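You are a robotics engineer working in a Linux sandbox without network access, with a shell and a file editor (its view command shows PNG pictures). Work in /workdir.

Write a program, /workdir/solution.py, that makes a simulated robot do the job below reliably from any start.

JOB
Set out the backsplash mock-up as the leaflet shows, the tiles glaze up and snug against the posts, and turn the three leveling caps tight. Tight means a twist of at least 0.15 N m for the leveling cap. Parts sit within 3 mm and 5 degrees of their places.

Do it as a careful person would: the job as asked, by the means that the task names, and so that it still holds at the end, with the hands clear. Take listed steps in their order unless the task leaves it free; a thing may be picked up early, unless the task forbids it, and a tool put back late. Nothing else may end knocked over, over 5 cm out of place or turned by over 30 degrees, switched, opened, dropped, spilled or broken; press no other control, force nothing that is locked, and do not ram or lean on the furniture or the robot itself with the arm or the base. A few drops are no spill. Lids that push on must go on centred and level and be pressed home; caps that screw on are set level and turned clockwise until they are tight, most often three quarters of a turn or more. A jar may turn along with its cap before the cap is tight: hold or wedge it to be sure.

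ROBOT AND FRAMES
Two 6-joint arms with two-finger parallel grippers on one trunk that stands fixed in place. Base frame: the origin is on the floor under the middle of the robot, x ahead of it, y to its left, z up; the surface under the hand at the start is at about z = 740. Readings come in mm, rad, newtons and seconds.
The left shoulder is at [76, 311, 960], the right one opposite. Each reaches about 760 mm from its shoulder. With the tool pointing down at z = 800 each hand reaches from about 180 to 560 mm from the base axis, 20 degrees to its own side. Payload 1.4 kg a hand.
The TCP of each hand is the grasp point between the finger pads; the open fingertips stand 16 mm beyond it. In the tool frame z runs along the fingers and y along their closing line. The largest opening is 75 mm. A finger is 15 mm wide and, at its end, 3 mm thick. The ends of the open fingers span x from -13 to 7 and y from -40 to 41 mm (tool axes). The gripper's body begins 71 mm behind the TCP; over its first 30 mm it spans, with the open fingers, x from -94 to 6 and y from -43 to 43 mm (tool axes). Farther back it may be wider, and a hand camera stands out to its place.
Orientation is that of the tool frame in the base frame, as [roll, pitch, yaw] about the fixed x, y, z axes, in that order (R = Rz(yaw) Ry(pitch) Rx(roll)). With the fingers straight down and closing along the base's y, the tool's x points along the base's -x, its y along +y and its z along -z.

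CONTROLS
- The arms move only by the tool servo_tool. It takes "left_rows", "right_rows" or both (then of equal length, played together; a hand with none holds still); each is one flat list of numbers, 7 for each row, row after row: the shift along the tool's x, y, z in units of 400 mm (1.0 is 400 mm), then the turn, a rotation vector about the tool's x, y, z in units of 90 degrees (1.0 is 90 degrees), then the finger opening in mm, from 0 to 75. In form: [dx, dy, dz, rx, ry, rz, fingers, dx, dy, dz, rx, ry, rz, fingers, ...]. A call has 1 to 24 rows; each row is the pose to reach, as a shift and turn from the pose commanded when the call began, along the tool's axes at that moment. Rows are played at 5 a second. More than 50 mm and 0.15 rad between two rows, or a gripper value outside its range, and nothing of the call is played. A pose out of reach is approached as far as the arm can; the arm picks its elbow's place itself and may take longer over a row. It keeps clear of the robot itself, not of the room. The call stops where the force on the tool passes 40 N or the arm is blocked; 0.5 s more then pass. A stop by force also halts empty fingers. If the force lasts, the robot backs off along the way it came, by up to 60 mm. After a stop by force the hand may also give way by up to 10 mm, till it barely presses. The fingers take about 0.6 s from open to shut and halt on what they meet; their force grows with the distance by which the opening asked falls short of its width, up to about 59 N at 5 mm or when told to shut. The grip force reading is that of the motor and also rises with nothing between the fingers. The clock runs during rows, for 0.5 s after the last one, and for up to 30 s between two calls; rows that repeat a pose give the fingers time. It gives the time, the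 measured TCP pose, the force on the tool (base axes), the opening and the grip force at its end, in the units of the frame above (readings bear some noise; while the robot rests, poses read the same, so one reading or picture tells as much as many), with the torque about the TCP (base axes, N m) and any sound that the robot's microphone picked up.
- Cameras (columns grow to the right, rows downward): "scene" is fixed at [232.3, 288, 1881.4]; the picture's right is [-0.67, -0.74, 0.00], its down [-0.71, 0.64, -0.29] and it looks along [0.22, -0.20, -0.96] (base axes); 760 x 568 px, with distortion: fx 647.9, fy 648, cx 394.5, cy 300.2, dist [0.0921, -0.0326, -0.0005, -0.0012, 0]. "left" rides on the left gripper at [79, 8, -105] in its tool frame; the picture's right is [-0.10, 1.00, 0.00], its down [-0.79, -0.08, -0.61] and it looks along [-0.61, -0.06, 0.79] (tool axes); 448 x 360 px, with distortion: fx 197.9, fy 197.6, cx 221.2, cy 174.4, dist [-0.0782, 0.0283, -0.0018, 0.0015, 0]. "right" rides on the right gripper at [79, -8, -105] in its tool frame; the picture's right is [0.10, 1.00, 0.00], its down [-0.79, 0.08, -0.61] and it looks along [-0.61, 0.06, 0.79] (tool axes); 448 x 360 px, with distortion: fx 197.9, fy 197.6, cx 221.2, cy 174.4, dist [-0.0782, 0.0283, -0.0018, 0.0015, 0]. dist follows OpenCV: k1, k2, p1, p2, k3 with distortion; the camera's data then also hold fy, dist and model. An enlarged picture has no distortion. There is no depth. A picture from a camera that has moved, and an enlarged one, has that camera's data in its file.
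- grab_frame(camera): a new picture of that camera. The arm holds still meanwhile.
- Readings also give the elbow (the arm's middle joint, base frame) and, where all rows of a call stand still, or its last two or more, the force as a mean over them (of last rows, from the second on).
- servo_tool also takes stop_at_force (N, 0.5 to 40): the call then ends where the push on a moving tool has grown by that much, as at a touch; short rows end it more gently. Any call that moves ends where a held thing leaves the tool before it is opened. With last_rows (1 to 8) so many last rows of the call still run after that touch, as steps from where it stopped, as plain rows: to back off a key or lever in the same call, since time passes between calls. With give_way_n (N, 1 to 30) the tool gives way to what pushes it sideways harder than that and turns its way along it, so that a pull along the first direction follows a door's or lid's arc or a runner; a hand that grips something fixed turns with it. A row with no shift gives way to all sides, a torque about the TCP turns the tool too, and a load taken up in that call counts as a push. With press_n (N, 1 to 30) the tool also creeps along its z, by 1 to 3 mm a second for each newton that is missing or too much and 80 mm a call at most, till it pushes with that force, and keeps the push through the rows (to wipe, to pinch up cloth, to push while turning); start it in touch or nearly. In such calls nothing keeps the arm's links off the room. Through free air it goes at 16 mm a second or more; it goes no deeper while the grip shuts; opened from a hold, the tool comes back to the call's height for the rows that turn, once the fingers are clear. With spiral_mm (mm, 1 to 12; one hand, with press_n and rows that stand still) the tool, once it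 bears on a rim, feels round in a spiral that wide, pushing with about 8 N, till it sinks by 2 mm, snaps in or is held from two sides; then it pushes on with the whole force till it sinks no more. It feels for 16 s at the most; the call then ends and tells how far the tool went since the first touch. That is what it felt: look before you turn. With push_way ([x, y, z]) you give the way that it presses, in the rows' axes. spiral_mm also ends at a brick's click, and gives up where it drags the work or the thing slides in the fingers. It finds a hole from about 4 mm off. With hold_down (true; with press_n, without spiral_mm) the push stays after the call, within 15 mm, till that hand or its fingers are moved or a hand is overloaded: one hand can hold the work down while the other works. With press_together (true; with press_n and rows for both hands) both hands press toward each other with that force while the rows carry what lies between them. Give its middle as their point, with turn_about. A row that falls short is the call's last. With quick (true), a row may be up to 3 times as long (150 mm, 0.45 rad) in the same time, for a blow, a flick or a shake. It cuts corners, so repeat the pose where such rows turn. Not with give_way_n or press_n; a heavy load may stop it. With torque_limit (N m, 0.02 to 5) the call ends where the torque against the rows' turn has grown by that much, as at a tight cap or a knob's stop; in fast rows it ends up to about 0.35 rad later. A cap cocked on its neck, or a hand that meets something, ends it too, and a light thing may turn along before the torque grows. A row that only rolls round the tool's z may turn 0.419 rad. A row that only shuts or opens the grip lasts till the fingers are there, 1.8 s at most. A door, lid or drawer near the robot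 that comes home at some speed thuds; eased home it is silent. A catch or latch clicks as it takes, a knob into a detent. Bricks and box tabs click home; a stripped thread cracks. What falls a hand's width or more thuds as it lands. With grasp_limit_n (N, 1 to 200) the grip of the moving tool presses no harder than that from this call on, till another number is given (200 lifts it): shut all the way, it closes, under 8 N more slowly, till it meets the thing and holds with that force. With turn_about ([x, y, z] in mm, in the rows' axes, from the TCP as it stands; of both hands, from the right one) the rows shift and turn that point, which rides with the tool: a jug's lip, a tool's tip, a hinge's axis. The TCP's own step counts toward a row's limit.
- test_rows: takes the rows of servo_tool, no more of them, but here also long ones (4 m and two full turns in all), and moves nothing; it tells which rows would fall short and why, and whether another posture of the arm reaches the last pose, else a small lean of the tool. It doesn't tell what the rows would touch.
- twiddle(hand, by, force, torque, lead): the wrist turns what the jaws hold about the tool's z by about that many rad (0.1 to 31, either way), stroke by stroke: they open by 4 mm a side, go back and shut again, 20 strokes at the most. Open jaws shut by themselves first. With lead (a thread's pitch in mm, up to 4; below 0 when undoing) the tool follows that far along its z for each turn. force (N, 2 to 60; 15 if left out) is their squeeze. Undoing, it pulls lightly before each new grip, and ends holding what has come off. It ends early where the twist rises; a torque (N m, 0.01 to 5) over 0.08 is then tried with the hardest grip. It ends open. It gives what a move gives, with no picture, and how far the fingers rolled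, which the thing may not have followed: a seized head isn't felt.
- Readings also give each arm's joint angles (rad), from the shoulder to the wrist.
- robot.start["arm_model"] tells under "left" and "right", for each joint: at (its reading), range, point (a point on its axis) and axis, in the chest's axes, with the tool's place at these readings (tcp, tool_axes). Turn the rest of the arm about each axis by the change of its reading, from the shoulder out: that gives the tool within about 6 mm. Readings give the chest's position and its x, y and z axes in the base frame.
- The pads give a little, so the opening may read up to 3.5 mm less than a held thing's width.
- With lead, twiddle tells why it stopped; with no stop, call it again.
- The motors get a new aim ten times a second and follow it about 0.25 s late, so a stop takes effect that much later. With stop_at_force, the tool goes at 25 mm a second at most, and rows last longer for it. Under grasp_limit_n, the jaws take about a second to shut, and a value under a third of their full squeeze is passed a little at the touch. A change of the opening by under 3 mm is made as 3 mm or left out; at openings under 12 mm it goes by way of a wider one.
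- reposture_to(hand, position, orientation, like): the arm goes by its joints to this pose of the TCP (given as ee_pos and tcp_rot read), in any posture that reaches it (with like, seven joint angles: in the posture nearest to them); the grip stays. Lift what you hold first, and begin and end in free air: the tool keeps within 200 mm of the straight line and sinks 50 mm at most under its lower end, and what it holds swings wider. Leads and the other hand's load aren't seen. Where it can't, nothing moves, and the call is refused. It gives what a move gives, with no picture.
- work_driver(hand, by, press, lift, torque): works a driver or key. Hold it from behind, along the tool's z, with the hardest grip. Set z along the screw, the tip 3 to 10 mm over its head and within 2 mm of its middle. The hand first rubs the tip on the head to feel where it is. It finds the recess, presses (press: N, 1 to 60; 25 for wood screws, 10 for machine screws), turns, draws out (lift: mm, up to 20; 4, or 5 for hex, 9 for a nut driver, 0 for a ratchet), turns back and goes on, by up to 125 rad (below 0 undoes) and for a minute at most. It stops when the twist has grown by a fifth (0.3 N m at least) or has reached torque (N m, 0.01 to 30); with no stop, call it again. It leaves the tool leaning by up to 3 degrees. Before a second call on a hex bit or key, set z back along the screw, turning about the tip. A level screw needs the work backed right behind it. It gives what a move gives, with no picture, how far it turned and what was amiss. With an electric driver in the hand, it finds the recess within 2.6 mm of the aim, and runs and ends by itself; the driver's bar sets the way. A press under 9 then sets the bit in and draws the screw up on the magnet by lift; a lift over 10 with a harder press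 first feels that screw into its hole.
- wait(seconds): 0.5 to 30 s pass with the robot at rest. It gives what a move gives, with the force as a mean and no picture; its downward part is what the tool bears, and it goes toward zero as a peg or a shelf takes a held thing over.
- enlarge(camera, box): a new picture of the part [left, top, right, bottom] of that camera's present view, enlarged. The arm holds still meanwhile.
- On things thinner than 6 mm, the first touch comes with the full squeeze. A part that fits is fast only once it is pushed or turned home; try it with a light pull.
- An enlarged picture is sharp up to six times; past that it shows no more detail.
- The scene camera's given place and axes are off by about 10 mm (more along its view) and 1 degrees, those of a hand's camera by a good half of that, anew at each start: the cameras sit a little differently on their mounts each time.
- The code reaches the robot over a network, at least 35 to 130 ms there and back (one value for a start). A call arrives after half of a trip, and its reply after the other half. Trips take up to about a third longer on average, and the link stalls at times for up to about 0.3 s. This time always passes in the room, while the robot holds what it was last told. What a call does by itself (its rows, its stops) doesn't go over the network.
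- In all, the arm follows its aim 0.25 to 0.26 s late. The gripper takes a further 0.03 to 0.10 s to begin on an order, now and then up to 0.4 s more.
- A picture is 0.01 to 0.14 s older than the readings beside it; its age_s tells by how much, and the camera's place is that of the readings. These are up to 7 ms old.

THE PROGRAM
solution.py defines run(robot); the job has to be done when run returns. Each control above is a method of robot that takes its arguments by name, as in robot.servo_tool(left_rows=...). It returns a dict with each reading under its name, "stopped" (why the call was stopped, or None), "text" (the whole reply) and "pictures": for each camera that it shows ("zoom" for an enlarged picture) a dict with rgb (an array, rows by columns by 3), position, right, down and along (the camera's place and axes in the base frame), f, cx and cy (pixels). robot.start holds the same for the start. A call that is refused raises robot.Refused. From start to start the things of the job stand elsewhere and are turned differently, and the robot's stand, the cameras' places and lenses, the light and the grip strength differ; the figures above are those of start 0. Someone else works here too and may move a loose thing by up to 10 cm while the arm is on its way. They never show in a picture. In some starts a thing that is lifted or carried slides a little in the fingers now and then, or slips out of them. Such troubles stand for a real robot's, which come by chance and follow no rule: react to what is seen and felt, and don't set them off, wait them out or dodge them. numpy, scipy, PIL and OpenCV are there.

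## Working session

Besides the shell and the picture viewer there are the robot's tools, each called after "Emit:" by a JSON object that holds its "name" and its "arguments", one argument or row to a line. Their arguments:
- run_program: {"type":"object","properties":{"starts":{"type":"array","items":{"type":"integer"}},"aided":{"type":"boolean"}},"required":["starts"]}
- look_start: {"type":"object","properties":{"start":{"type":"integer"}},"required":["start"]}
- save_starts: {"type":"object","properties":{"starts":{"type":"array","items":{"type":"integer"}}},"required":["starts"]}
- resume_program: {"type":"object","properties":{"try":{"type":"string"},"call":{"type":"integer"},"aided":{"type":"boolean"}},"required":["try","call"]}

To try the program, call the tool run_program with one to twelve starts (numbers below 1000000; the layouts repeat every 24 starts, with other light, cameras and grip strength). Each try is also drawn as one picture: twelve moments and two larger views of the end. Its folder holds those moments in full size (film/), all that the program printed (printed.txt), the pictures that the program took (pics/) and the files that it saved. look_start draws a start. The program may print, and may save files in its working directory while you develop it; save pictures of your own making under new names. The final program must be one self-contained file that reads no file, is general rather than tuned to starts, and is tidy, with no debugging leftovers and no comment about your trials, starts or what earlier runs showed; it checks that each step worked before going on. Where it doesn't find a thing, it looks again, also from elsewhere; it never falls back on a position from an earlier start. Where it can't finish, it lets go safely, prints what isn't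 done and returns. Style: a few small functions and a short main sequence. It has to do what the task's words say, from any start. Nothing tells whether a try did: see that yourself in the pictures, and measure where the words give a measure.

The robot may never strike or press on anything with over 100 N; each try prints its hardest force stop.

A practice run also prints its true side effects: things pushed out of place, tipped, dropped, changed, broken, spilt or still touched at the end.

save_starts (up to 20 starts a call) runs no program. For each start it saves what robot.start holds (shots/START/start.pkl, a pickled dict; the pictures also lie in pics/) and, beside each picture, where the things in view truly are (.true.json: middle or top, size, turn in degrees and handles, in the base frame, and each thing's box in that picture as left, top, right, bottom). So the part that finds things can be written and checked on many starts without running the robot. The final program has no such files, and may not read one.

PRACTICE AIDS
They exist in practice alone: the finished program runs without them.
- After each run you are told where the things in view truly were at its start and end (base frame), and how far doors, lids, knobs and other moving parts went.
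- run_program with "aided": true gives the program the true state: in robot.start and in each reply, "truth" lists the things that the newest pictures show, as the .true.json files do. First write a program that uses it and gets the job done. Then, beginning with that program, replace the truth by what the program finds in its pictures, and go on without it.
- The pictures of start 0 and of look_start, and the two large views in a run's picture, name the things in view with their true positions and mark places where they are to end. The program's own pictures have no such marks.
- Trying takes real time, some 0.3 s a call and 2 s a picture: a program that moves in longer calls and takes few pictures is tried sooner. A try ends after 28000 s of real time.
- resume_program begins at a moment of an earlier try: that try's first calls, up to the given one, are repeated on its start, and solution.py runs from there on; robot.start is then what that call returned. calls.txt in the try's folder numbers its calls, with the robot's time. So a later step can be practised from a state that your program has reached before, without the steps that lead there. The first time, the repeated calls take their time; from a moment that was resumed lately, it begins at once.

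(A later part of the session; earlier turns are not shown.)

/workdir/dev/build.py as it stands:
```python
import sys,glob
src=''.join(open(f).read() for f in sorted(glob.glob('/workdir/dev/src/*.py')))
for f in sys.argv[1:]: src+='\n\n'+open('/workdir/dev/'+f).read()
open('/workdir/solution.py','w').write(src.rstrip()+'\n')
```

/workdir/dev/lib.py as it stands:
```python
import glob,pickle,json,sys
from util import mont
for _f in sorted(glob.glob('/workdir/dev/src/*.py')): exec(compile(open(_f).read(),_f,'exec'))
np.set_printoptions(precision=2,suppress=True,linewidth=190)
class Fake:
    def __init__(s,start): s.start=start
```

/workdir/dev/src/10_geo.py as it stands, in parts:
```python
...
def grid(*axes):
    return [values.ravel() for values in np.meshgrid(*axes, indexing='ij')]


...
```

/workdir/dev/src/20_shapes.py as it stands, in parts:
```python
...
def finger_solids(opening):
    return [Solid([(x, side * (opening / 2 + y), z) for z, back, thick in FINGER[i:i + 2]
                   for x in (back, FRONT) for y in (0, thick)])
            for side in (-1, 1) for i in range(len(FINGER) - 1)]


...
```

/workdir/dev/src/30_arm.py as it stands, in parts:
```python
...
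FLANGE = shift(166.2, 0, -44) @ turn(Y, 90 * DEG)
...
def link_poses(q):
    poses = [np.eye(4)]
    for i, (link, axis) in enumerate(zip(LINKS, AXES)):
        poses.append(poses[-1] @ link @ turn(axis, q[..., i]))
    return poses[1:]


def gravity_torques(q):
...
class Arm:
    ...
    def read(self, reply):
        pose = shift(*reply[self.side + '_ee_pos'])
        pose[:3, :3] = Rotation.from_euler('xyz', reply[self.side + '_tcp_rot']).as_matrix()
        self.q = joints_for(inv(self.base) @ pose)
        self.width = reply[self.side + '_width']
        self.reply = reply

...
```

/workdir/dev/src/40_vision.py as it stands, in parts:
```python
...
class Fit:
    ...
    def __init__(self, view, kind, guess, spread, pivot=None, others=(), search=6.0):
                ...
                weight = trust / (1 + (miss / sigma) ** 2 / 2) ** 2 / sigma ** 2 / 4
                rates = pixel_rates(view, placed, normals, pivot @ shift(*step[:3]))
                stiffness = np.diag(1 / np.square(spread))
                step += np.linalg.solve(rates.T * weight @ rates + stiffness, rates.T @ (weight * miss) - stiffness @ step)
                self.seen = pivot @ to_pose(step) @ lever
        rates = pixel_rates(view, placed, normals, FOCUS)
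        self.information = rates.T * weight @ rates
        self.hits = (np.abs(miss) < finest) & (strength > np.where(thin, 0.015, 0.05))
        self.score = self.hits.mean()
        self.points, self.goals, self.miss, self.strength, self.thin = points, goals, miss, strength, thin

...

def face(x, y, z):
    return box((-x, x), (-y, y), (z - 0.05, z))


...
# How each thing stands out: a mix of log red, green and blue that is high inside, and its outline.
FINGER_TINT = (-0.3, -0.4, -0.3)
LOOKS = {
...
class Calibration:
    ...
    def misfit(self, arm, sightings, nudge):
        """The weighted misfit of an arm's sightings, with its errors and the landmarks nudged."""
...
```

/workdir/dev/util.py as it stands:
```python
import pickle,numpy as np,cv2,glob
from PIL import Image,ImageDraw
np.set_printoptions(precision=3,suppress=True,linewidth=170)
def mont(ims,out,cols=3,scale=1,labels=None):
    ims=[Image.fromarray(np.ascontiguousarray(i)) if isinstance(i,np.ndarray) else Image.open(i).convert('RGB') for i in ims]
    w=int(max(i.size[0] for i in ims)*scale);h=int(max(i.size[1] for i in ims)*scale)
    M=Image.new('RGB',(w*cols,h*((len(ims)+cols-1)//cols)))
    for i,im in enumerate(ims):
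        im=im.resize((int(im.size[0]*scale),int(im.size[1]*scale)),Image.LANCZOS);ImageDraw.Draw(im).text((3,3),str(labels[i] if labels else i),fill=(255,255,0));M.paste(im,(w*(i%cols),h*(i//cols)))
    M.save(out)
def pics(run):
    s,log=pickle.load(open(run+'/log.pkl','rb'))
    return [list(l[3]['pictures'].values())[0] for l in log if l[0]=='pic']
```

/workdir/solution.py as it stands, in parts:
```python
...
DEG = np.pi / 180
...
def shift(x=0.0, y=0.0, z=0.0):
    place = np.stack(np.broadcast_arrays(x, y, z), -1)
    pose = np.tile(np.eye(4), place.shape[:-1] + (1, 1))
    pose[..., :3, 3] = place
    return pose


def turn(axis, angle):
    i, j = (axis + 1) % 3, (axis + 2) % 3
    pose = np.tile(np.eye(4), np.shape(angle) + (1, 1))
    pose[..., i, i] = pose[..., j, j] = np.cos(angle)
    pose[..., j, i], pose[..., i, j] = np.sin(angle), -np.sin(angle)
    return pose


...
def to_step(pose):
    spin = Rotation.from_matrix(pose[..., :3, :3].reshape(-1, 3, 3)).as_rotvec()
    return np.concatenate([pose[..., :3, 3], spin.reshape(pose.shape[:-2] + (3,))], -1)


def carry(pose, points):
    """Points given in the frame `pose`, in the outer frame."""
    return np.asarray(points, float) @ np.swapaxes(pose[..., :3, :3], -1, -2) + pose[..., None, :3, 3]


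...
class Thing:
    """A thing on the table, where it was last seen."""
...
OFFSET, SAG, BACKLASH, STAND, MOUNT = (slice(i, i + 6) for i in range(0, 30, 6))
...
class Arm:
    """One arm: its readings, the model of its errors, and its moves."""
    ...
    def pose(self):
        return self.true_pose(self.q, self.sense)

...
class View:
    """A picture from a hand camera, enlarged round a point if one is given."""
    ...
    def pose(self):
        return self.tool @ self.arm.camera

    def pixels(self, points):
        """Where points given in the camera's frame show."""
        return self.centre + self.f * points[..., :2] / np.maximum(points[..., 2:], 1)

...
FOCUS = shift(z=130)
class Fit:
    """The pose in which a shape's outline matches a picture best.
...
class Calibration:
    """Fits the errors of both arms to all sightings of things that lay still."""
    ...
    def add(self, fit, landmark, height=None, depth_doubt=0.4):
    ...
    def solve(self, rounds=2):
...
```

```bash
cd /workdir/dev
cat >> lib.py <<'E'
def mkview(d,arms):
    v=View.__new__(View);v.arm=arms[d['side']!='left'];v.q=d['q'];v.sense=d['sense'];v.width=d['width'];v.rgb=d['rgb'].astype(np.float32);v.f=d['f'];v.centre=d['centre'];v.tag=d['tag'];v.d=d;return v
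def load(run):
    s,L=pickle.load(open(f'/workdir/runs/{run}/log.pkl','rb'));arms=[Arm(Fake(s),x) for x in('left','right')]
    return s,arms,[mkview(d,arms) for d in L if 'rgb' in d]
KIND={'tile mock-up board':'board','cream half tile':'half tile','teal subway tile':'teal tile','cream subway tile':'cream tile','joint spacer':'spacer','edge trim':'trim','leveling cap':'cap'}
def tpose(t): return shift(*t['centre'][:2],764 if 'board' in t['name'] else 740)@turn(Z,t['yaw']*DEG)
def truth(s): return [Thing(KIND[t['name']],tpose(t)) for t in {(t['name'],tuple(t['centre'])):t for t in s['truth']}.values()]
def show(v,fits=(),k=2,gam=.8):
    im=cv2.resize(np.uint8(255*(v.rgb/255)**gam),None,fx=k,fy=k,interpolation=cv2.INTER_CUBIC)
    for f in fits:
        if not hasattr(f,'points'):continue
        for p,h in zip(v.pixels(carry(f.seen,f.points)),f.hits): cv2.circle(im,tuple(np.int32((p+.5)*k)),0 if k<2 else 1,(0,255,0) if h else (255,0,255),-1)
    return im
E
cat > t2.py <<'E'
from lib import *
import time
ims=[]
for k in (0,3,4,5,9,10):
    s,arms,V=load(f'009_start{k}');B=truth(s)[0];cal=Calibration(arms);B.pose=B.pose@shift(5,-4)@turn(Z,.02)
    t0=time.time();F=[]
    for v in V:
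        if v.tag[0]!='cal':continue
        n=sum(f.view.arm is v.arm for f in F)
        f=Fit(v,'board',B.pose,[15,15,15,.06,.06,.06],pivot=v.tool,search=25 if n<3 else 10);F.append(f)
        if f.score>.6: cal.add(f,B.landmark,764);cal.solve();B.pose=cal.landmarks[B.landmark]
    print(k,round(time.time()-t0,1),[round(f.score,2) for f in F],B.place-truth(s)[0].place)
    for a in arms:
        e=a.errors;R=np.array([to_step(inv(f.view.pose@FOCUS)@B.pose@inv(f.seen)@FOCUS) for f in F if f.view.arm is a])
        print('  off',e[OFFSET]/DEG,'sag',e[SAG]/DEG,'bl',e[BACKLASH]/DEG,'st',e[STAND][:3],e[STAND][3:]/DEG,'\n     cam',e[MOUNT][:3],e[MOUNT][3:]/DEG,'res',R[:,:3].std(0),R[:,3:].std(0)/DEG)
    ims+=[show(f.view,[f],1) for f in F[0:22:6]]
mont(ims,'/tmp/a.png',cols=6,scale=.7)
E
python3 t2.py
```

```text
0 1.4 [np.float64(0.97), np.float64(0.97), np.float64(0.99), np.float64(0.97), np.float64(0.97), np.float64(0.98), np.float64(0.98), np.float64(0.97), np.float64(0.99), np.float64(0.97), np.float64(0.98), np.float64(0.99), np.float64(0.92), np.float64(0.98), np.float64(0.98), np.float64(0.99), np.float64(0.98), np.float64(0.96), np.float64(0.95), np.float64(0.95), np.float64(0.96), np.float64(0.98)] [10.43  3.89  0.  ]
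  off [ 0.86  0.12 -0.35 -1.28 -0.53 -2.15] sag [0.   0.04 0.04 0.28 0.58 0.3 ] bl [ 0.09  0.01 -0.01  0.    0.05  0.02] st [ 0.35  0.69 -0.72] [ 0.15 -0.51  0.  ] 
     cam [-1.79 -3.47 -0.01] [-0.14  0.41  0.22] res [0.46 0.28 0.37] [0.07 0.15 0.08]
  off [ 0.75  0.07 -1.87 -2.31 -0.45  0.85] sag [0.   0.08 0.16 0.87 0.34 0.29] bl [ 0.06 -0.    0.03 -0.11  0.05  0.04] st [-0.35 -0.69 -1.03] [-0.31 -0.69  0.  ] 
     cam [-4.53 -6.56 -2.66] [-0.14  0.07  0.24] res [1.26 1.04 1.26] [0.3  0.17 0.2 ]
3 1.4 [np.float64(0.58), np.float64(0.96), np.float64(0.96), np.float64(0.97), np.float64(0.96), np.float64(0.96), np.float64(0.95), np.float64(0.99), np.float64(0.57), np.float64(0.91), np.float64(0.9), np.float64(0.97), np.float64(0.97), np.float64(0.98), np.float64(0.97), np.float64(0.97), np.float64(0.97), np.float64(0.96), np.float64(0.98), np.float64(0.98)] [-7.32 -0.08  0.  ]
  off [ 0.55  0.49 -0.29  2.79  0.61 -4.33] sag [0.   0.   0.05 0.52 0.36 0.29] bl [0.03 0.02 0.02 0.02 0.08 0.04] st [ 0.06  1.34 -1.11] [ 0.13 -0.56  0.  ] 
     cam [-3.31 -2.   19.98] [-0.63  0.64  0.29] res [2.17 1.3  3.31] [0.78 0.33 0.42]
  off [-0.26 -0.11 -0.72  2.04  1.31 -0.38] sag [0.   0.07 0.07 0.43 0.56 0.3 ] bl [ 0.08  0.02  0.01 -0.    0.03  0.04] st [-0.06 -1.34 -4.11] [-0.16 -0.48 -0.  ] 
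     cam [ 0.61 -5.58  4.21] [-0.09 -0.15 -0.16] res [0.73 0.3  1.28] [0.15 0.2  0.25]
4 1.4 [np.float64(0.98), np.float64(0.99), np.float64(0.98), np.float64(0.96), np.float64(1.0), np.float64(0.91), np.float64(0.98), np.float64(0.98), np.float64(0.98), np.float64(0.98), np.float64(0.98), np.float64(0.99), np.float64(0.97), np.float64(0.9), np.float64(0.96), np.float64(0.96), np.float64(0.95), np.float64(0.97), np.float64(0.95), np.float64(0.98)] [0.91 3.71 0.  ]
  off [ 0.86 -0.22 -0.4   1.04 -1.72  0.18] sag [0.   0.05 0.07 0.41 0.67 0.3 ] bl [ 0.14  0.01  0.02 -0.01  0.07  0.05] st [ 0.27  2.97 -1.13] [ 0.41 -0.53  0.  ] 
     cam [ 1.65  0.29 -8.23] [-0.25 -0.12 -0.13] res [1.5  0.55 1.58] [0.16 0.14 0.1 ]
  off [ 0.4  -0.31 -0.18 -0.82  1.03 -0.36] sag [0.   0.04 0.09 0.17 0.41 0.3 ] bl [0.08 0.02 0.01 0.01 0.05 0.01] st [-0.27 -2.97 -1.06] [-0.13 -0.3   0.  ] 
     cam [ 1.07 -2.71  3.26] [-0.63 -0.03 -0.08] res [0.44 0.52 0.32] [0.12 0.13 0.13]
5 1.4 [np.float64(0.99), np.float64(0.96), np.float64(0.97), np.float64(0.95), np.float64(0.98), np.float64(0.96), np.float64(0.94), np.float64(0.97), np.float64(0.96), np.float64(0.97), np.float64(0.98), np.float64(0.97), np.float64(0.99), np.float64(0.96), np.float64(0.96), np.float64(0.91), np.float64(0.97), np.float64(0.96), np.float64(0.99), np.float64(0.99), np.float64(0.98), np.float64(0.99)] [-3.55  1.04  0.  ]
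  off [ 0.42  0.49 -0.65  1.81 -0.05 -1.02] sag [0.   0.02 0.02 0.36 0.53 0.29] bl [ 0.07 -0.    0.   -0.03  0.03  0.05] st [ 0.11  1.21 -1.79] [-0.02 -0.24  0.  ] 
     cam [-2.96 -0.01  8.98] [-0.17 -0.75 -0.56] res [0.47 0.69 0.89] [0.2  0.15 0.1 ]
  off [ 0.08  0.15 -0.16  0.67  0.09  1.2 ] sag [0.   0.05 0.07 0.35 0.51 0.3 ] bl [0.11 0.02 0.   0.   0.04 0.02] st [-0.11 -1.21 -1.93] [-0.23 -1.07  0.  ] 
     cam [ 1.06  3.79 19.71] [-0.31  0.28  0.26] res [0.35 0.26 0.49] [0.1  0.11 0.1 ]
9 1.5 [np.float64(0.99), np.float64(0.96), np.float64(0.99), np.float64(0.97), np.float64(0.37), np.float64(0.35), np.float64(0.97), np.float64(0.97), np.float64(0.96), np.float64(0.95), np.float64(0.96), np.float64(0.73), np.float64(0.78), np.float64(0.85), np.float64(0.88), np.float64(0.92), np.float64(0.65), np.float64(0.7), np.float64(0.16), np.float64(0.17)] [-11.27 -47.92   0.  ]
  off [-4.07  0.11 -1.17 -2.28 -2.22 -1.11] sag [0.   0.03 0.01 0.59 0.58 0.3 ] bl [ 0.06  0.05 -0.   -0.03  0.1   0.06] st [-1.46 -2.56  0.17] [-0.16  0.23 -0.  ] 
     cam [-3.63 -2.28  6.14] [-0.04  0.22  0.2 ] res [2.78 5.69 3.94] [0.86 1.11 0.15]
  off [-2.75 -0.25 -1.33  4.59 -4.51  3.57] sag [ 0.    0.1  -0.07  0.34  0.64  0.3 ] bl [ 0.22  0.05  0.   -0.01  0.05  0.07] st [ 1.46  2.56 -0.58] [ 1.6   0.47 -0.  ] 
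     cam [ 25.85 -16.69  -3.07] [-1.11  0.86  0.22] res [8.91 5.74 8.03] [1.03 0.71 0.75]
10 1.8 [np.float64(0.99), np.float64(0.99), np.float64(0.96), np.float64(0.96), np.float64(0.97), np.float64(0.97), np.float64(0.98), np.float64(0.96), np.float64(0.96), np.float64(0.98), np.float64(0.99), np.float64(0.99), np.float64(0.98), np.float64(0.97), np.float64(0.99), np.float64(0.99), np.float64(0.97), np.float64(0.98), np.float64(0.99), np.float64(0.99)] [-4.27  4.89  0.  ]
  off [ 1.28  0.53 -0.36  2.38 -1.69  1.62] sag [0.   0.06 0.04 0.52 0.23 0.3 ] bl [ 0.09  0.01 -0.01 -0.03  0.07  0.05] st [ 0.33  0.19 -1.26] [ 0.22 -1.08  0.  ] 
     cam [ 1.64 -3.21  0.8 ] [-0.76  0.33  0.32] res [0.32 0.4  0.36] [0.13 0.13 0.11]
  off [ 0.24  0.01  0.16 -0.39  1.06 -1.28] sag [0.   0.05 0.06 0.3  0.47 0.3 ] bl [ 0.12  0.03  0.   -0.    0.07  0.02] st [-0.33 -0.19 -0.63] [-0.38 -0.99  0.  ] 
     cam [-0.41  5.56 -4.17] [-0.36  0.03 -0.05] res [0.39 0.31 0.31] [0.11 0.13 0.12]
```

```bash
cd /workdir/dev; cat > t3.py <<'E'
from lib import *
ims=[]
s,arms,V=load('009_start9');B=truth(s)[0];cal=Calibration(arms);B.pose=B.pose@shift(5,-4)@turn(Z,.02);F=[]
for v in V:
    if v.tag[0]!='cal':continue
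    n=sum(f.view.arm is v.arm for f in F)
    f=Fit(v,'board',B.pose,[15,15,15,.06,.06,.06],pivot=v.tool,search=25 if n<3 else 10);F.append(f)
    if f.score>.6: cal.add(f,B.landmark,764);cal.solve();B.pose=cal.landmarks[B.landmark]
mont([show(f.view,[f],1) for f in F[:8]+F[11:15]],'/tmp/a.png',cols=4,scale=1)
ims=[]
for k in(0,5,9,10):
    s,arms,V=load(f'009_start{k}');ims+=[show(v,k=1) for v in V if v.tag[0]=='fingers'][3:]
mont(ims,'/tmp/b.png',cols=6,scale=.7)
E
python3 t3.py
```

```text
(no output)
```

View /tmp/a.png

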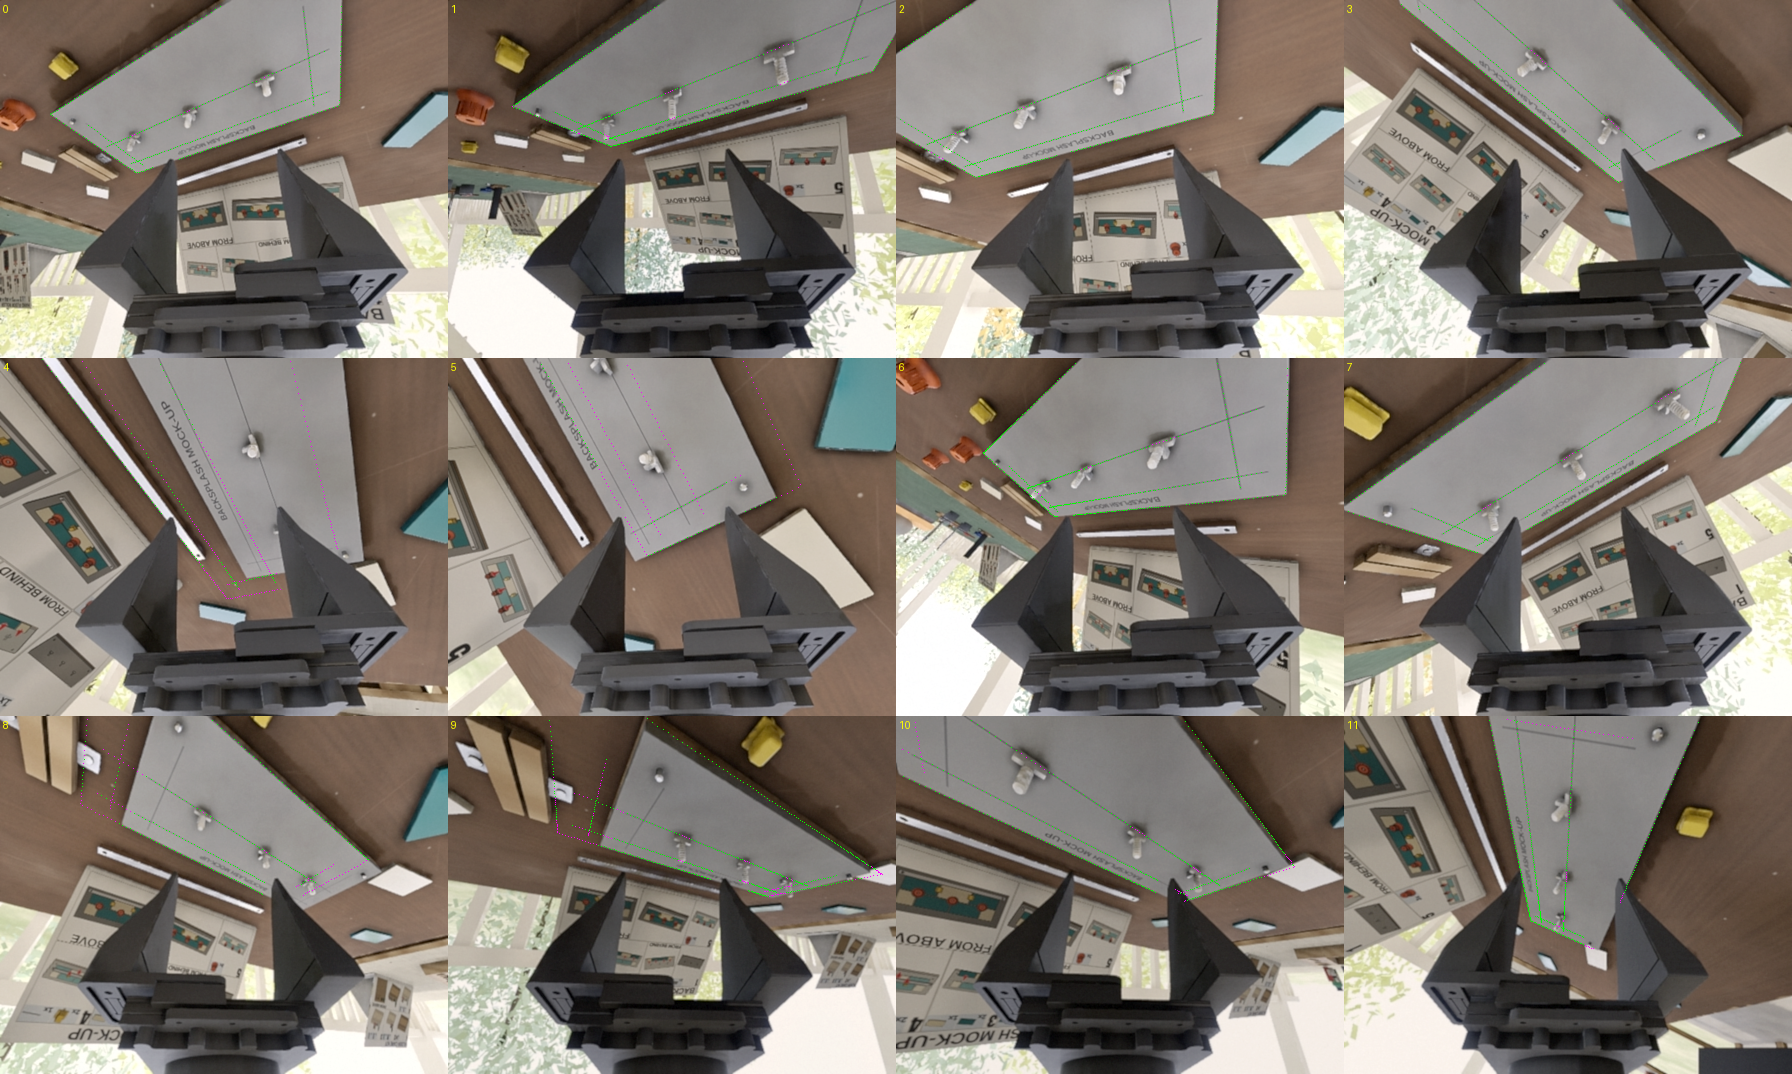

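View /tmp/b.png

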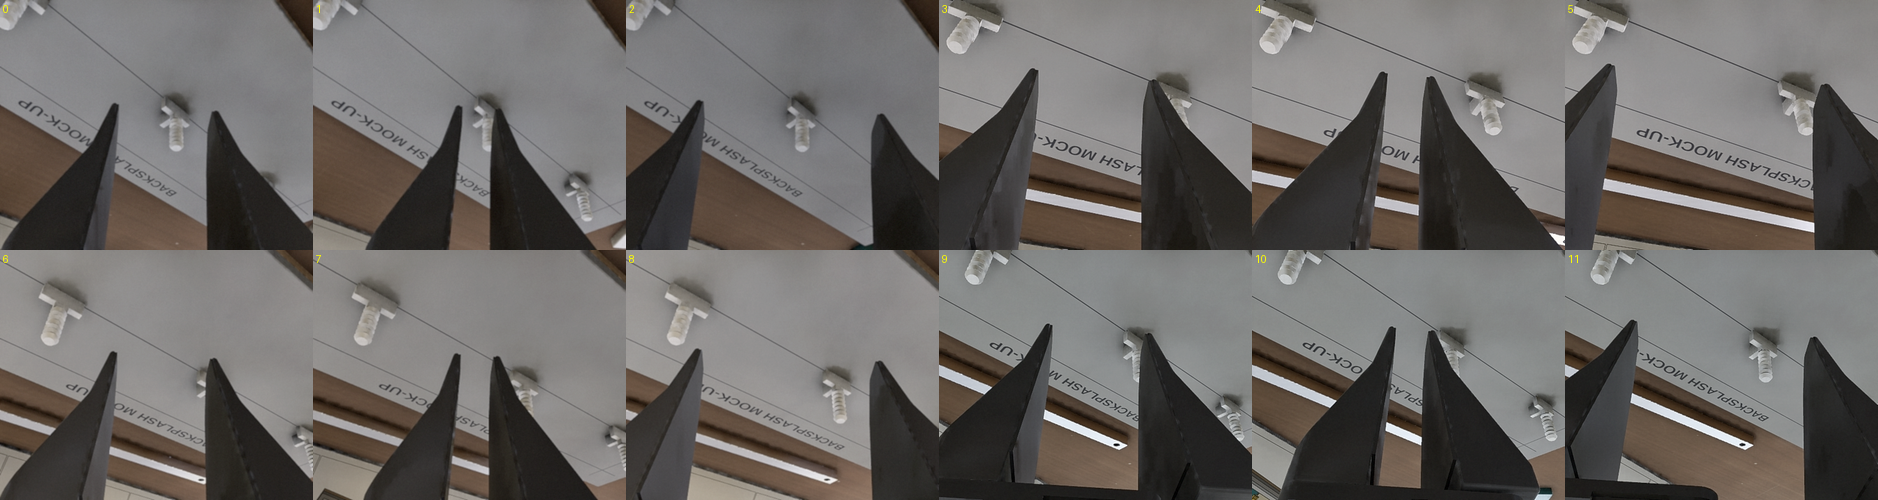

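```bash
cd /workdir/dev; python3 - <<'E'
import re
p='src/40_vision.py';s=open(p).read()
s=s.replace("""        self.score = self.hits.mean()
""","""        side = np.round(np.arctan2(ways[:, 1], ways[:, 0]) / (90 * DEG)) % 4 + 4 * thin
        self.score = float(np.mean([self.hits[side == k].mean() for k in range(8) if (side == k).sum() > 4]))
""")
s=s.replace("FINGER_TINT = (-0.3, -0.4, -0.3)","FINGER_TINT = (-1.5, 0, 0.5)")
s=s.replace('''def face(x, y, z):''','''def best_fit(view, kind, guesses, *args, **options):
    """Tries the guesses in turn until one gives a clear match."""
    fits = []
    for guess in guesses:
        fits.append(Fit(view, kind, guess, *args, **options))
        if fits[-1].score > 0.92:
            break
    return max(fits, key=lambda fit: fit.score)


def around(pose, pitch, rings):
    """Guesses on a level grid round a pose, the nearest first."""
    x, y = grid(*[pitch * np.arange(-rings, rings + 1)] * 2)
    order = np.argsort(np.hypot(x, y))
    return shift(x[order], y[order]) @ pose


def face(x, y, z):''')
open(p,'w').write(s)
E
cat > t2.py <<'E'
from lib import *
import time
def calib(run,verbose=True):
    s,arms,V=load(run);B=truth(s)[0];cal=Calibration(arms);B.pose=B.pose@shift(5,-4)@turn(Z,.02)
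    t0=time.time();F=[]
    for v in V:
        if v.tag[0]!='cal':continue
        f=best_fit(v,'board',around(B.pose,20,2),[20,20,15,.06,.06,.06],pivot=v.tool,search=15);F.append(f)
        if f.score>.85: cal.add(f,B.landmark,764);cal.solve();B.pose=cal.landmarks[B.landmark]
    if verbose:
      print(run,round(time.time()-t0,1),np.array([f.score for f in F]),B.place-truth(s)[0].place)
      for a in arms:
        e=a.errors;R=np.array([to_step(inv(f.view.pose@FOCUS)@B.pose@inv(f.seen)@FOCUS) for f in F if f.view.arm is a and f.score>.85])
        print('  off',e[OFFSET]/DEG,'st',e[STAND][:3],e[STAND][3:5]/DEG,'cam',e[MOUNT][:3],e[MOUNT][3:]/DEG,'res',R[:,:3].std(0),R[:,3:].std(0)/DEG)
    return s,arms,V,cal,B,F
if __name__=='__main__':
  out={}
  for k in (0,3,4,5,9,10):
    s,arms,V,cal,B,F=calib(f'009_start{k}');out[k]=([a.errors for a in arms],B.pose)
  pickle.dump(out,open('cal009.pkl','wb'))
E
python3 t2.py; cat > t4.py <<'E'
from lib import *
C=pickle.load(open('cal009.pkl','rb'));ims=[]
for k in(5,10):
    s,arms,V=load(f'009_start{k}')
    for a,e in zip(arms,C[k][0]):a.errors=e
    for v in [v for v in V if v.tag[0]=='fingers'][4:6]:
        im=show(v,k=2,gam=.6);T=inv(v.arm.camera)
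        for sol in finger_solids(v.width)[:2]+finger_solids(v.width)[4:6]:
            for e in sol.edges: cv2.line(im,*[tuple(np.int32((p+.5)*2)) for p in v.pixels(carry(T,e[:2]))],(0,255,0),1)
        ims.append(im[100:600]);print(v.width)
mont(ims,'/tmp/a.png',cols=2)
E
python3 t4.py
```

```text
009_start0 4.9 [0.97 0.98 0.99 0.99 0.99 0.99 0.99 0.99 1.   0.99 0.97 0.99 0.91 0.99 0.98 0.99 0.99 0.98 0.95 0.98 0.98 0.99] [10.44  3.89  0.  ]
  off [ 0.86  0.12 -0.35 -1.28 -0.53 -2.15] st [ 0.35  0.67 -0.72] [ 0.15 -0.51] cam [-1.79 -3.47 -0.01] [-0.14  0.41  0.22] res [0.47 0.28 0.37] [0.07 0.15 0.08]
  off [ 0.75  0.07 -1.87 -2.31 -0.45  0.85] st [-0.35 -0.67 -1.05] [-0.31 -0.69] cam [-4.52 -6.56 -2.65] [-0.14  0.07  0.24] res [1.26 1.05 1.28] [0.3  0.17 0.2 ]
009_start3 7.0 [0.98 0.98 0.99 0.97 0.98 0.98 0.96 1.   0.68 0.98 0.91 0.99 0.99 0.99 0.98 0.97 0.99 0.98 0.99 0.99] [-6.74  0.36  0.  ]
  off [ 0.62  0.53 -0.24  2.65  0.63 -4.36] st [ 0.09  1.66 -0.42] [ 0.22 -0.48] cam [-3.4  -2.03 20.22] [-0.61  0.66  0.31] res [0.61 0.48 1.09] [0.18 0.11 0.13]
  off [-0.18 -0.2  -1.04  2.44  1.32 -0.38] st [-0.09 -1.66 -5.29] [-0.14 -0.55] cam [ 0.63 -6.1   4.5 ] [-0.12 -0.16 -0.16] res [0.74 0.33 1.35] [0.15 0.2  0.25]
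009_start4 4.7 [0.99 1.   0.99 0.97 1.   0.96 0.98 0.99 0.99 0.99 0.98 1.   0.97 0.9  0.98 0.97 0.93 0.99 0.98 0.99] [1.35 3.32 0.  ]
  off [ 0.97  0.11 -0.47  1.05 -1.8   0.42] st [ 0.27  2.31 -1.01] [ 0.45 -0.42] cam [ 1.45  1.03 -9.21] [-0.24 -0.13 -0.11] res [0.53 0.48 0.34] [0.14 0.1  0.07]
  off [ 0.26 -0.31 -0.18 -0.82  1.03 -0.34] st [-0.27 -2.31 -1.05] [-0.13 -0.3 ] cam [ 1.06 -2.71  3.26] [-0.63 -0.04 -0.08] res [0.43 0.52 0.32] [0.12 0.13 0.13]
009_start5 2.5 [0.99 0.95 0.98 0.96 0.99 0.98 0.93 0.99 0.97 0.98 0.99 0.98 1.   0.97 0.97 0.95 0.98 0.99 0.99 0.99 0.99 1.  ] [-3.55  1.04  0.  ]
  off [ 0.42  0.49 -0.65  1.81 -0.05 -1.02] st [ 0.11  1.2  -1.78] [-0.02 -0.24] cam [-2.96 -0.01  8.98] [-0.17 -0.75 -0.56] res [0.47 0.69 0.9 ] [0.2  0.15 0.1 ]
  off [ 0.08  0.15 -0.15  0.66  0.09  1.2 ] st [-0.11 -1.2  -1.93] [-0.23 -1.07] cam [ 1.06  3.8  19.71] [-0.31  0.28  0.26] res [0.36 0.28 0.53] [0.11 0.11 0.11]
009_start9 7.0 [0.99 0.97 0.98 0.99 0.99 0.98 0.98 0.99 0.98 0.97 0.97 0.99 0.95 0.96 0.94 0.99 0.98 0.83 0.98 0.99] [  2.57 -22.44   0.  ]
  off [-1.57  0.17 -1.19 -2.31 -2.11 -0.83] st [-0.81  2.13  0.42] [-0.35  0.23] cam [-3.58 -2.33  6.2 ] [-0.01  0.17  0.18] res [8.98 8.65 6.97] [0.97 1.63 1.08]
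  off [-2.21  0.29 -0.61  4.15 -1.66  1.61] st [ 0.81 -2.13 -1.18] [0.12 0.09] cam [-3.63 -6.57 -3.33] [-0.37  0.27  0.42] res [0.58 0.48 0.33] [0.14 0.07 0.1 ]
009_start10 2.8 [0.99 0.99 0.98 0.98 0.99 0.98 0.98 0.96 0.98 0.99 0.99 1.   0.98 0.97 0.99 0.99 0.99 0.98 1.   0.99] [-4.26  4.9   0.  ]
  off [ 1.28  0.53 -0.36  2.38 -1.69  1.62] st [ 0.33  0.19 -1.27] [ 0.22 -1.08] cam [ 1.64 -3.21  0.8 ] [-0.76  0.33  0.32] res [0.32 0.41 0.36] [0.13 0.13 0.11]
  off [ 0.24  0.01  0.16 -0.39  1.06 -1.29] st [-0.33 -0.19 -0.63] [-0.38 -0.99] cam [-0.41  5.56 -4.17] [-0.36  0.03 -0.05] res [0.39 0.31 0.31] [0.11 0.13 0.12]
14.0
74.8
14.1
74.9
```

View /tmp/a.png

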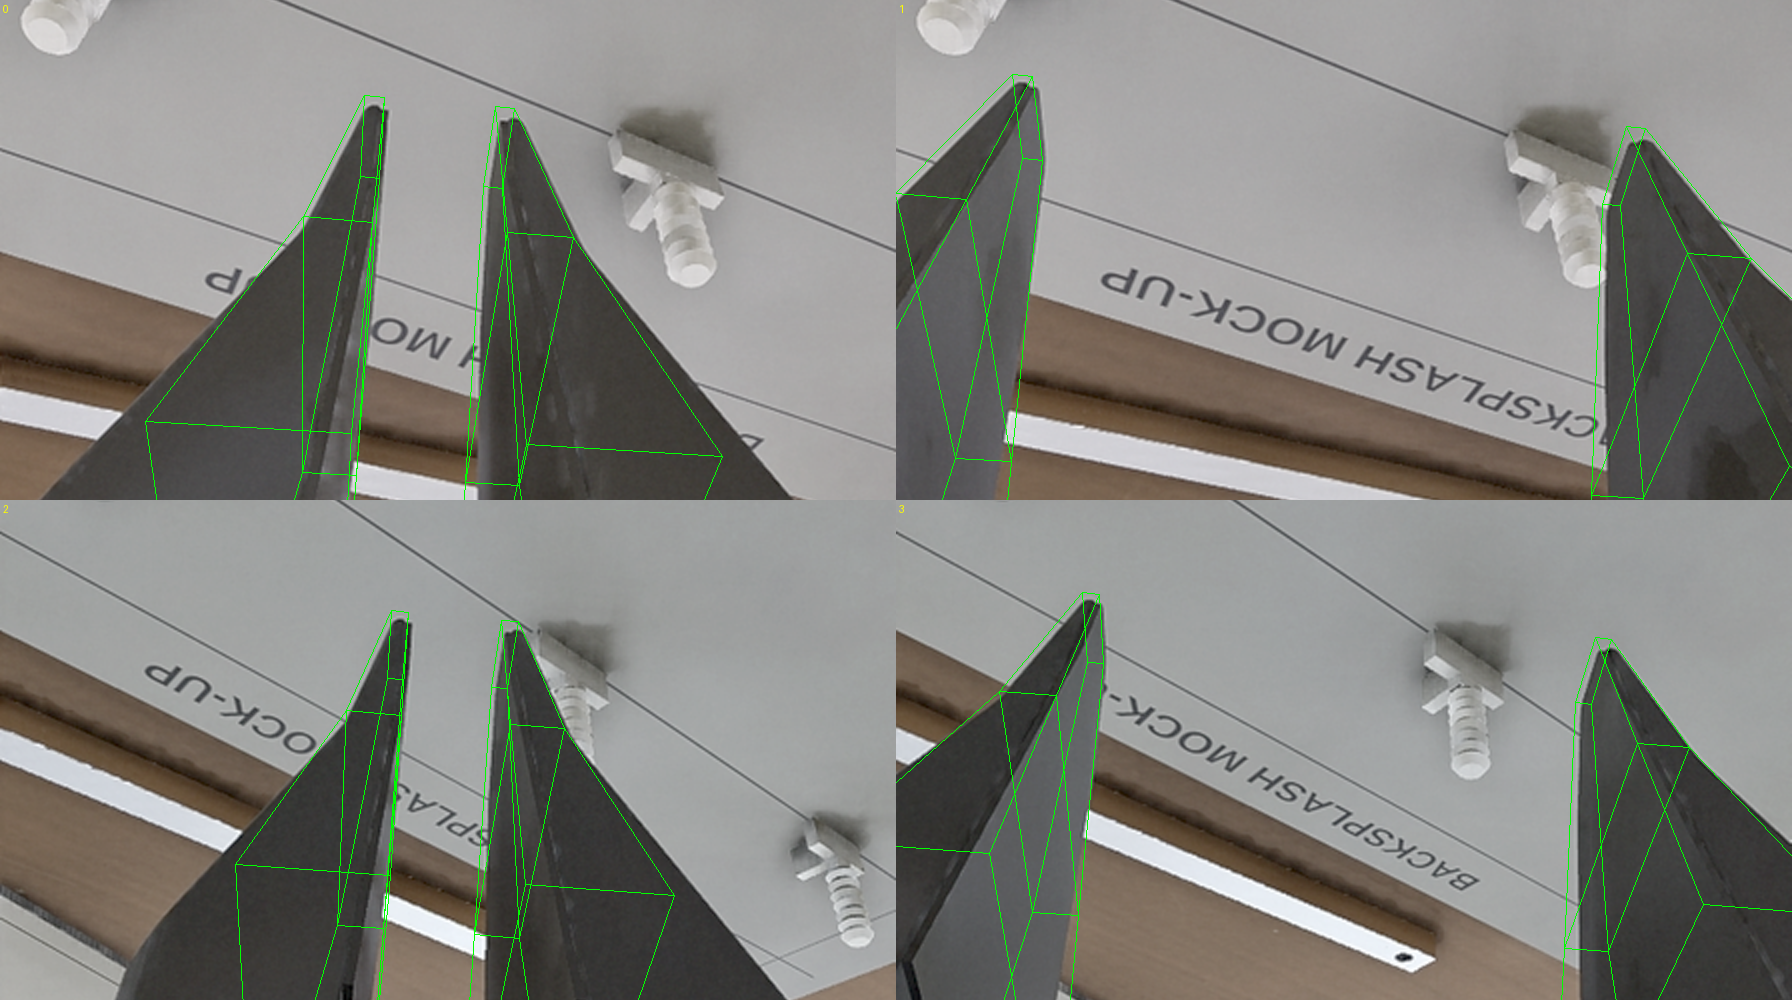

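```bash
cd /workdir/dev; cat > t5.py <<'E'
from t2 import *
for k,i in ((0,1),(3,1),(9,0)):
    s,arms,V,cal,B,F=calib(f'009_start{k}',False);a=arms[i]
    S=[x for x in cal.sightings if x[0] is a];M=cal.misfit(a,S,np.zeros((1,33)))[0]
    for f,m in zip([f for f in F if f.view.arm is a and f.score>.85],M):
        r=to_step(inv(f.view.pose@FOCUS)@B.pose@inv(f.seen)@FOCUS)
        print(k,f.view.tag[1],'%.2f chi %5.1f'%(f.score,m@m),r[:3],r[3:]/DEG,'q',f.view.q,'tau',gravity_torques(f.view.q)[3:],f.view.sense.round().astype(int))
E
python3 t5.py
```

```text
0 0 0.99 chi   6.7 [-0.84  0.67  0.85] [-0.16  0.21  0.15] q [ 0.58  0.9  -0.78  1.28 -0.   -0.  ] tau [0.25 0.   0.  ] [-1  1 -1 -1  1  1]
0 1 0.91 chi   6.2 [-0.1  -1.33  0.87] [-0.37 -0.    0.13] q [0.5  0.26 0.51 0.16 0.   0.01] tau [ 0.94 -0.   -0.  ] [-1 -1  1 -1  0  1]
0 2 0.99 chi  14.4 [ 0.01 -1.06  0.45] [ 0.48 -0.05 -0.07] q [ 0.66  1.16 -1.03  1.17 -0.    0.  ] tau [0.41 0.   0.  ] [ 1  1 -1  1 -1 -1]
0 3 0.98 chi   7.8 [1.53 1.02 3.13] [ 0.27 -0.08 -0.52] q [ 0.71  0.42  0.32  0.3  -0.07 -0.93] tau [0.81 0.06 0.02] [ 1 -1  1 -1 -1 -1]
0 4 0.99 chi   1.7 [ 0.29  0.27 -0.18] [-0.04  0.02 -0.17] q [ 0.64  0.82 -0.37  1.11 -0.   -1.52] tau [0.02 0.04 0.  ] [-1  1 -1  1  1 -1]
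0 5 0.99 chi   9.8 [-1.27  2.21  1.84] [ 0.61 -0.27 -0.26] q [ 0.97  1.25 -1.03  1.3  -0.46 -1.05] tau [0.06 0.28 0.01] [ 1  1 -1  1 -1  1]
0 6 0.98 chi   3.6 [0.06 0.96 0.35] [ 0.43 -0.08  0.03] q [ 0.81  0.98 -0.64  1.07 -0.49  0.24] tau [0.22 0.24 0.02] [-1 -1  1 -1 -1  1]
0 7 0.95 chi   1.3 [ 0.24 -0.17 -0.51] [-0.03 -0.12 -0.06] q [ 0.26  0.83 -0.38  0.96  0.49 -0.26] tau [ 0.21 -0.25 -0.02] [-1 -1  1 -1  1 -1]
0 8 0.98 chi  24.8 [-2.03 -0.35 -0.88] [ 0.09 -0.11 -0.11] q [ 0.34  1.3  -1.12  1.35  0.47  1.05] tau [ 0.04 -0.28 -0.01] [ 1  1 -1  1 -1  1]
0 9 0.98 chi  70.2 [ 2.92  1.8  -1.85] [-0.13  0.29  0.18] q [ 0.45  1.   -0.67  1.24  0.    1.52] tau [-0.   -0.04  0.  ] [ 1 -1  1 -1 -1  1]
0 10 0.99 chi   2.7 [ 0.06  0.01 -0.11] [-0.13  0.28  0.12] q [0.37 0.33 0.45 0.25 0.06 0.93] tau [ 0.82 -0.06 -0.02] [-1 -1  1 -1  1 -1]
3 0 0.98 chi   1.4 [ 0.09 -0.23 -0.48] [-0.06  0.02  0.08] q [ 0.31  0.26  0.23  0.98 -0.   -0.  ] tau [0.13 0.   0.  ] [-1 -1  1 -1  1  1]
3 1 0.91 chi   7.1 [-1.38 -0.31 -1.  ] [-0.15 -0.08  0.28] q [ 0.31 -0.07  0.88  0.13 -0.    0.01] tau [ 0.94  0.   -0.  ] [-1 -1  1 -1  0  1]
3 2 0.99 chi   2.9 [0.67 0.52 0.14] [ 0.   -0.11 -0.17] q [0.31 0.58 0.12 1.03 0.01 0.01] tau [-0.3 -0.  -0. ] [ 1  1 -1  1  1  1]
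3 3 0.99 chi   1.5 [-0.24 -0.49  0.16] [-0.14  0.02  0.11] q [ 0.54 -0.19  1.02  0.2  -0.12 -0.85] tau [0.81 0.08 0.02] [ 1 -1  1 -1 -1 -1]
3 4 0.99 chi   0.4 [ 0.36  0.06 -0.1 ] [ 0.01 -0.07 -0.02] q [ 0.48  0.49  0.2   0.87 -0.   -1.48] tau [0.02 0.04 0.  ] [-1  1 -1  1  1 -1]
3 5 0.98 chi   1.5 [ 0.19 -0.03  0.44] [ 0.28 -0.15 -0.01] q [ 0.89  0.37  0.59  0.72 -0.45 -0.75] tau [-0.2   0.26  0.01] [ 1 -1  1 -1 -1  1]
3 6 0.97 chi   2.1 [0.68 0.47 0.8 ] [ 0.2  -0.07 -0.26] q [ 0.65  0.35  0.4   0.71 -0.5   0.37] tau [0.15 0.25 0.02] [-1 -1 -1 -1 -1  1]
3 7 0.99 chi  17.7 [-1.73  0.26  4.34] [-0.18  0.61  0.68] q [ 0.02  0.5   0.18  0.76  0.49 -0.32] tau [ 0.17 -0.25 -0.02] [-1  1 -1  1  1 -1]
3 8 0.98 chi   2.4 [-0.45  0.44  0.71] [0.19 0.02 0.08] q [-0.26  0.37  0.59  0.72  0.46  0.76] tau [-0.19 -0.27 -0.01] [-1  1  1 -1 -1  1]
3 9 0.99 chi   1.2 [-0.15  0.13 -0.37] [-0.05 -0.07  0.07] q [0.1  0.33 0.43 0.79 0.   1.46] tau [ 0.02 -0.04 -0.  ] [ 1 -1 -1  1 -1  1]
3 10 0.99 chi   1.1 [ 0.23 -0.18 -0.29] [-0.1   0.08 -0.19] q [0.12 0.01 0.83 0.19 0.09 0.89] tau [ 0.81 -0.07 -0.02] [ 1 -1  1 -1  1 -1]
9 0 0.99 chi   3.3 [ 0.52 -0.14  0.87] [ 0.11  0.04 -0.12] q [-0.4   0.89 -0.76  1.2   0.   -0.  ] tau [0.36 0.   0.  ] [ 1  1 -1 -1 -1 -1]
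9 1 0.97 chi   0.8 [0.38 0.1  0.22] [ 0.02 -0.06 -0.01] q [-0.49  0.52  0.14  0.29 -0.   -0.01] tau [0.94 0.   0.  ] [-1 -1  1 -1  0 -1]
9 2 0.98 chi 1933.8 [ 0.54 17.67  0.73] [-2.73  0.06  0.35] q [-0.31  1.16 -1.04  1.25 -0.   -0.  ] tau [0.29 0.   0.  ] [ 1  1 -1  1  0  1]
9 3 0.99 chi   3.4 [ 0.41  0.66 -0.04] [ 0.14 -0.37 -0.01] q [-0.29  0.51  0.17  0.35 -0.06 -0.95] tau [0.82 0.06 0.02] [ 1 -1  1 -1 -1 -1]
9 4 0.99 chi 9192.2 [-26.43  22.55 -23.43] [-0.75 -5.01 -3.7 ] q [-0.36  1.28 -1.18  1.43 -0.01 -1.54] tau [0.06 0.04 0.  ] [-1  1 -1  1  1 -1]
9 5 0.98 chi 1417.3 [12.88 -7.45  3.39] [1.41 2.17 0.11] q [ 0.01  1.09 -0.69  1.15 -0.47 -1.04] tau [0.02 0.28 0.01] [ 1 -1  1 -1 -1  1]
9 6 0.98 chi   5.2 [-0.52 -0.62 -0.66] [0.07 0.03 0.06] q [-0.19  1.2  -1.07  1.28 -0.48  0.23] tau [0.23 0.24 0.02] [-1  1 -1  1 -1  1]
9 7 0.99 chi   0.9 [-0.48 -0.06 -0.07] [-0.13  0.08  0.08] q [-0.7   1.16 -1.02  1.17  0.5  -0.23] tau [ 0.37 -0.25 -0.02] [-1 -1  1 -1  1 -1]
9 8 0.98 chi   4.7 [ 0.31 -0.55  1.11] [0.09 0.12 0.09] q [-0.64  1.08 -0.69  1.15  0.47  1.03] tau [ 0.03 -0.28 -0.01] [ 1 -1  1 -1 -1  1]
9 9 0.97 chi   5.5 [ 0.02  0.81 -0.59] [-0.09  0.17  0.04] q [-0.53  1.22 -1.09  1.45 -0.    1.53] tau [-0.01 -0.04  0.  ] [ 1  1 -1  1 -1  1]
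9 10 0.97 chi 361.9 [-7.52 -4.4   0.28] [ 0.63 -0.53 -0.32] q [-0.6   0.57  0.1   0.37  0.06  0.95] tau [ 0.8  -0.05 -0.02] [-1 -1  1 -1  1 -1]
```

```bash
cd /workdir/dev; cat > t6.py <<'E'
from lib import *
for k in (9,0,3):
  s,arms,V=load(f'009_start{k}')
  Js=sorted(glob.glob(f'../runs/009_start{k}/pics/*_zoom.json'))
  for v,j in zip(V,Js):
    c=json.load(open(j));M=v.arm.base@link_poses(v.q)[-1]@FLANGE@v.arm.lens;d=M[:3,3]-c['position']
    if norm(d)>2 or (k==9 and v.tag[0]=='cal' and v.arm.side=='left'):print(k,v.arm.side,v.tag[0],v.tag[1] if v.tag[0]!='part' else '',d,'lag',(v.q-v.d['aim'])/DEG,v.d['reply'][v.arm.side+'_contact_force'],v.d['reply']['time'])
E
python3 t6.py | head -50; grep -n "" ../runs/009_start9/calls.txt | sed -n 12,24p | cut -c1-250
```

```text
9 left cal 0 [ 0.45 -0.63  0.25] lag [ 0.07  0.3  -0.69  0.65  0.   -0.1 ] [-7.5, 4.3, -2.8] 25.4
9 left cal 1 [ 0.25 -0.6   0.47] lag [ 0.02  0.14  0.15 -0.07 -0.15 -0.38] [3.4, -2.3, -0.1] 27.6
9 left cal 2 [ 0.35 -0.55  0.65] lag [ 0.15  0.72 -1.67  0.78 -0.09  0.04] [10.6, -3.4, 0.0] 29.8
9 left cal 3 [ 0.02 -0.63  0.49] lag [ 0.05  0.2  -0.22  0.36 -0.07  0.  ] [-1.0, 0.4, 0.1] 33.2
9 left cal 4 [-0.32 -0.48 -0.35] lag [ 0.1   2.73 -1.71  1.79  0.03 -0.06] [8.7, -2.9, -1.5] 36.1
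9 left cal 5 [ 0.42 -0.8   0.5 ] lag [ 0.03 -0.86  2.38 -0.98  0.21 -0.14] [-8.0, -0.1, -2.3] 38.9
9 left cal 6 [ 0.   -0.68  0.4 ] lag [ 0.07  1.27 -1.8   1.12 -0.06  0.12] [-5.1, 0.1, -1.0] 43.5
9 left cal 7 [-0.14 -0.94  0.53] lag [-0.14 -0.45 -0.25  0.3  -0.03 -0.3 ] [6.0, -5.3, 2.0] 46.7
9 left cal 8 [ 0.27 -0.74  0.48] lag [-0.05 -0.14  0.34 -0.05 -0.16 -0.07] [2.0, -1.5, 0.1] 50.7
9 left cal 9 [-0.21 -0.18 -1.03] lag [ 0.02  1.67 -1.9   1.51 -0.03 -0.04] [-4.4, 1.9, -1.6] 53.4
9 left cal 10 [ 1.13 -1.15  1.6 ] lag [ 0.07 -0.18  1.5  -0.19 -0.03  0.02] [-3.3, 2.3, -0.2] 56.2
0 right survey 0 [ 0.23  2.14 -0.84] lag [ 0.04 -0.39  0.82 -0.47  0.3   0.09] [-4.0, -1.6, -1.9] 109.0
0 right cal 9 [-1.   -0.94 -3.03] lag [-0.16  0.35  0.86 -0.06  0.09 -0.22] [-10.2, -5.6, -2.3] 147.7
3 left part  [-1.42 -0.21 -1.9 ] lag [-0.06  1.03  0.39 -0.02  0.03 -0.11] [-9.6, 0.3, -1.9] 75.1
3 left part  [0.19 0.37 2.67] lag [ 0.13  0.68 -1.48  0.79 -0.02 -0.06] [6.0, -2.3, 1.4] 80.1
12:12 20.2 s enlarge
13:13 25.4 s servo_tool
14:14 25.4 s enlarge
15:15 27.6 s servo_tool
16:16 27.6 s enlarge
17:17 29.8 s servo_tool
18:18 29.9 s enlarge
19:19 33.2 s servo_tool
20:20 33.3 s enlarge
21:21 36.1 s servo_tool
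22:22 36.1 s enlarge
23:23 38.9 s servo_tool
24:24 38.9 s enlarge
```

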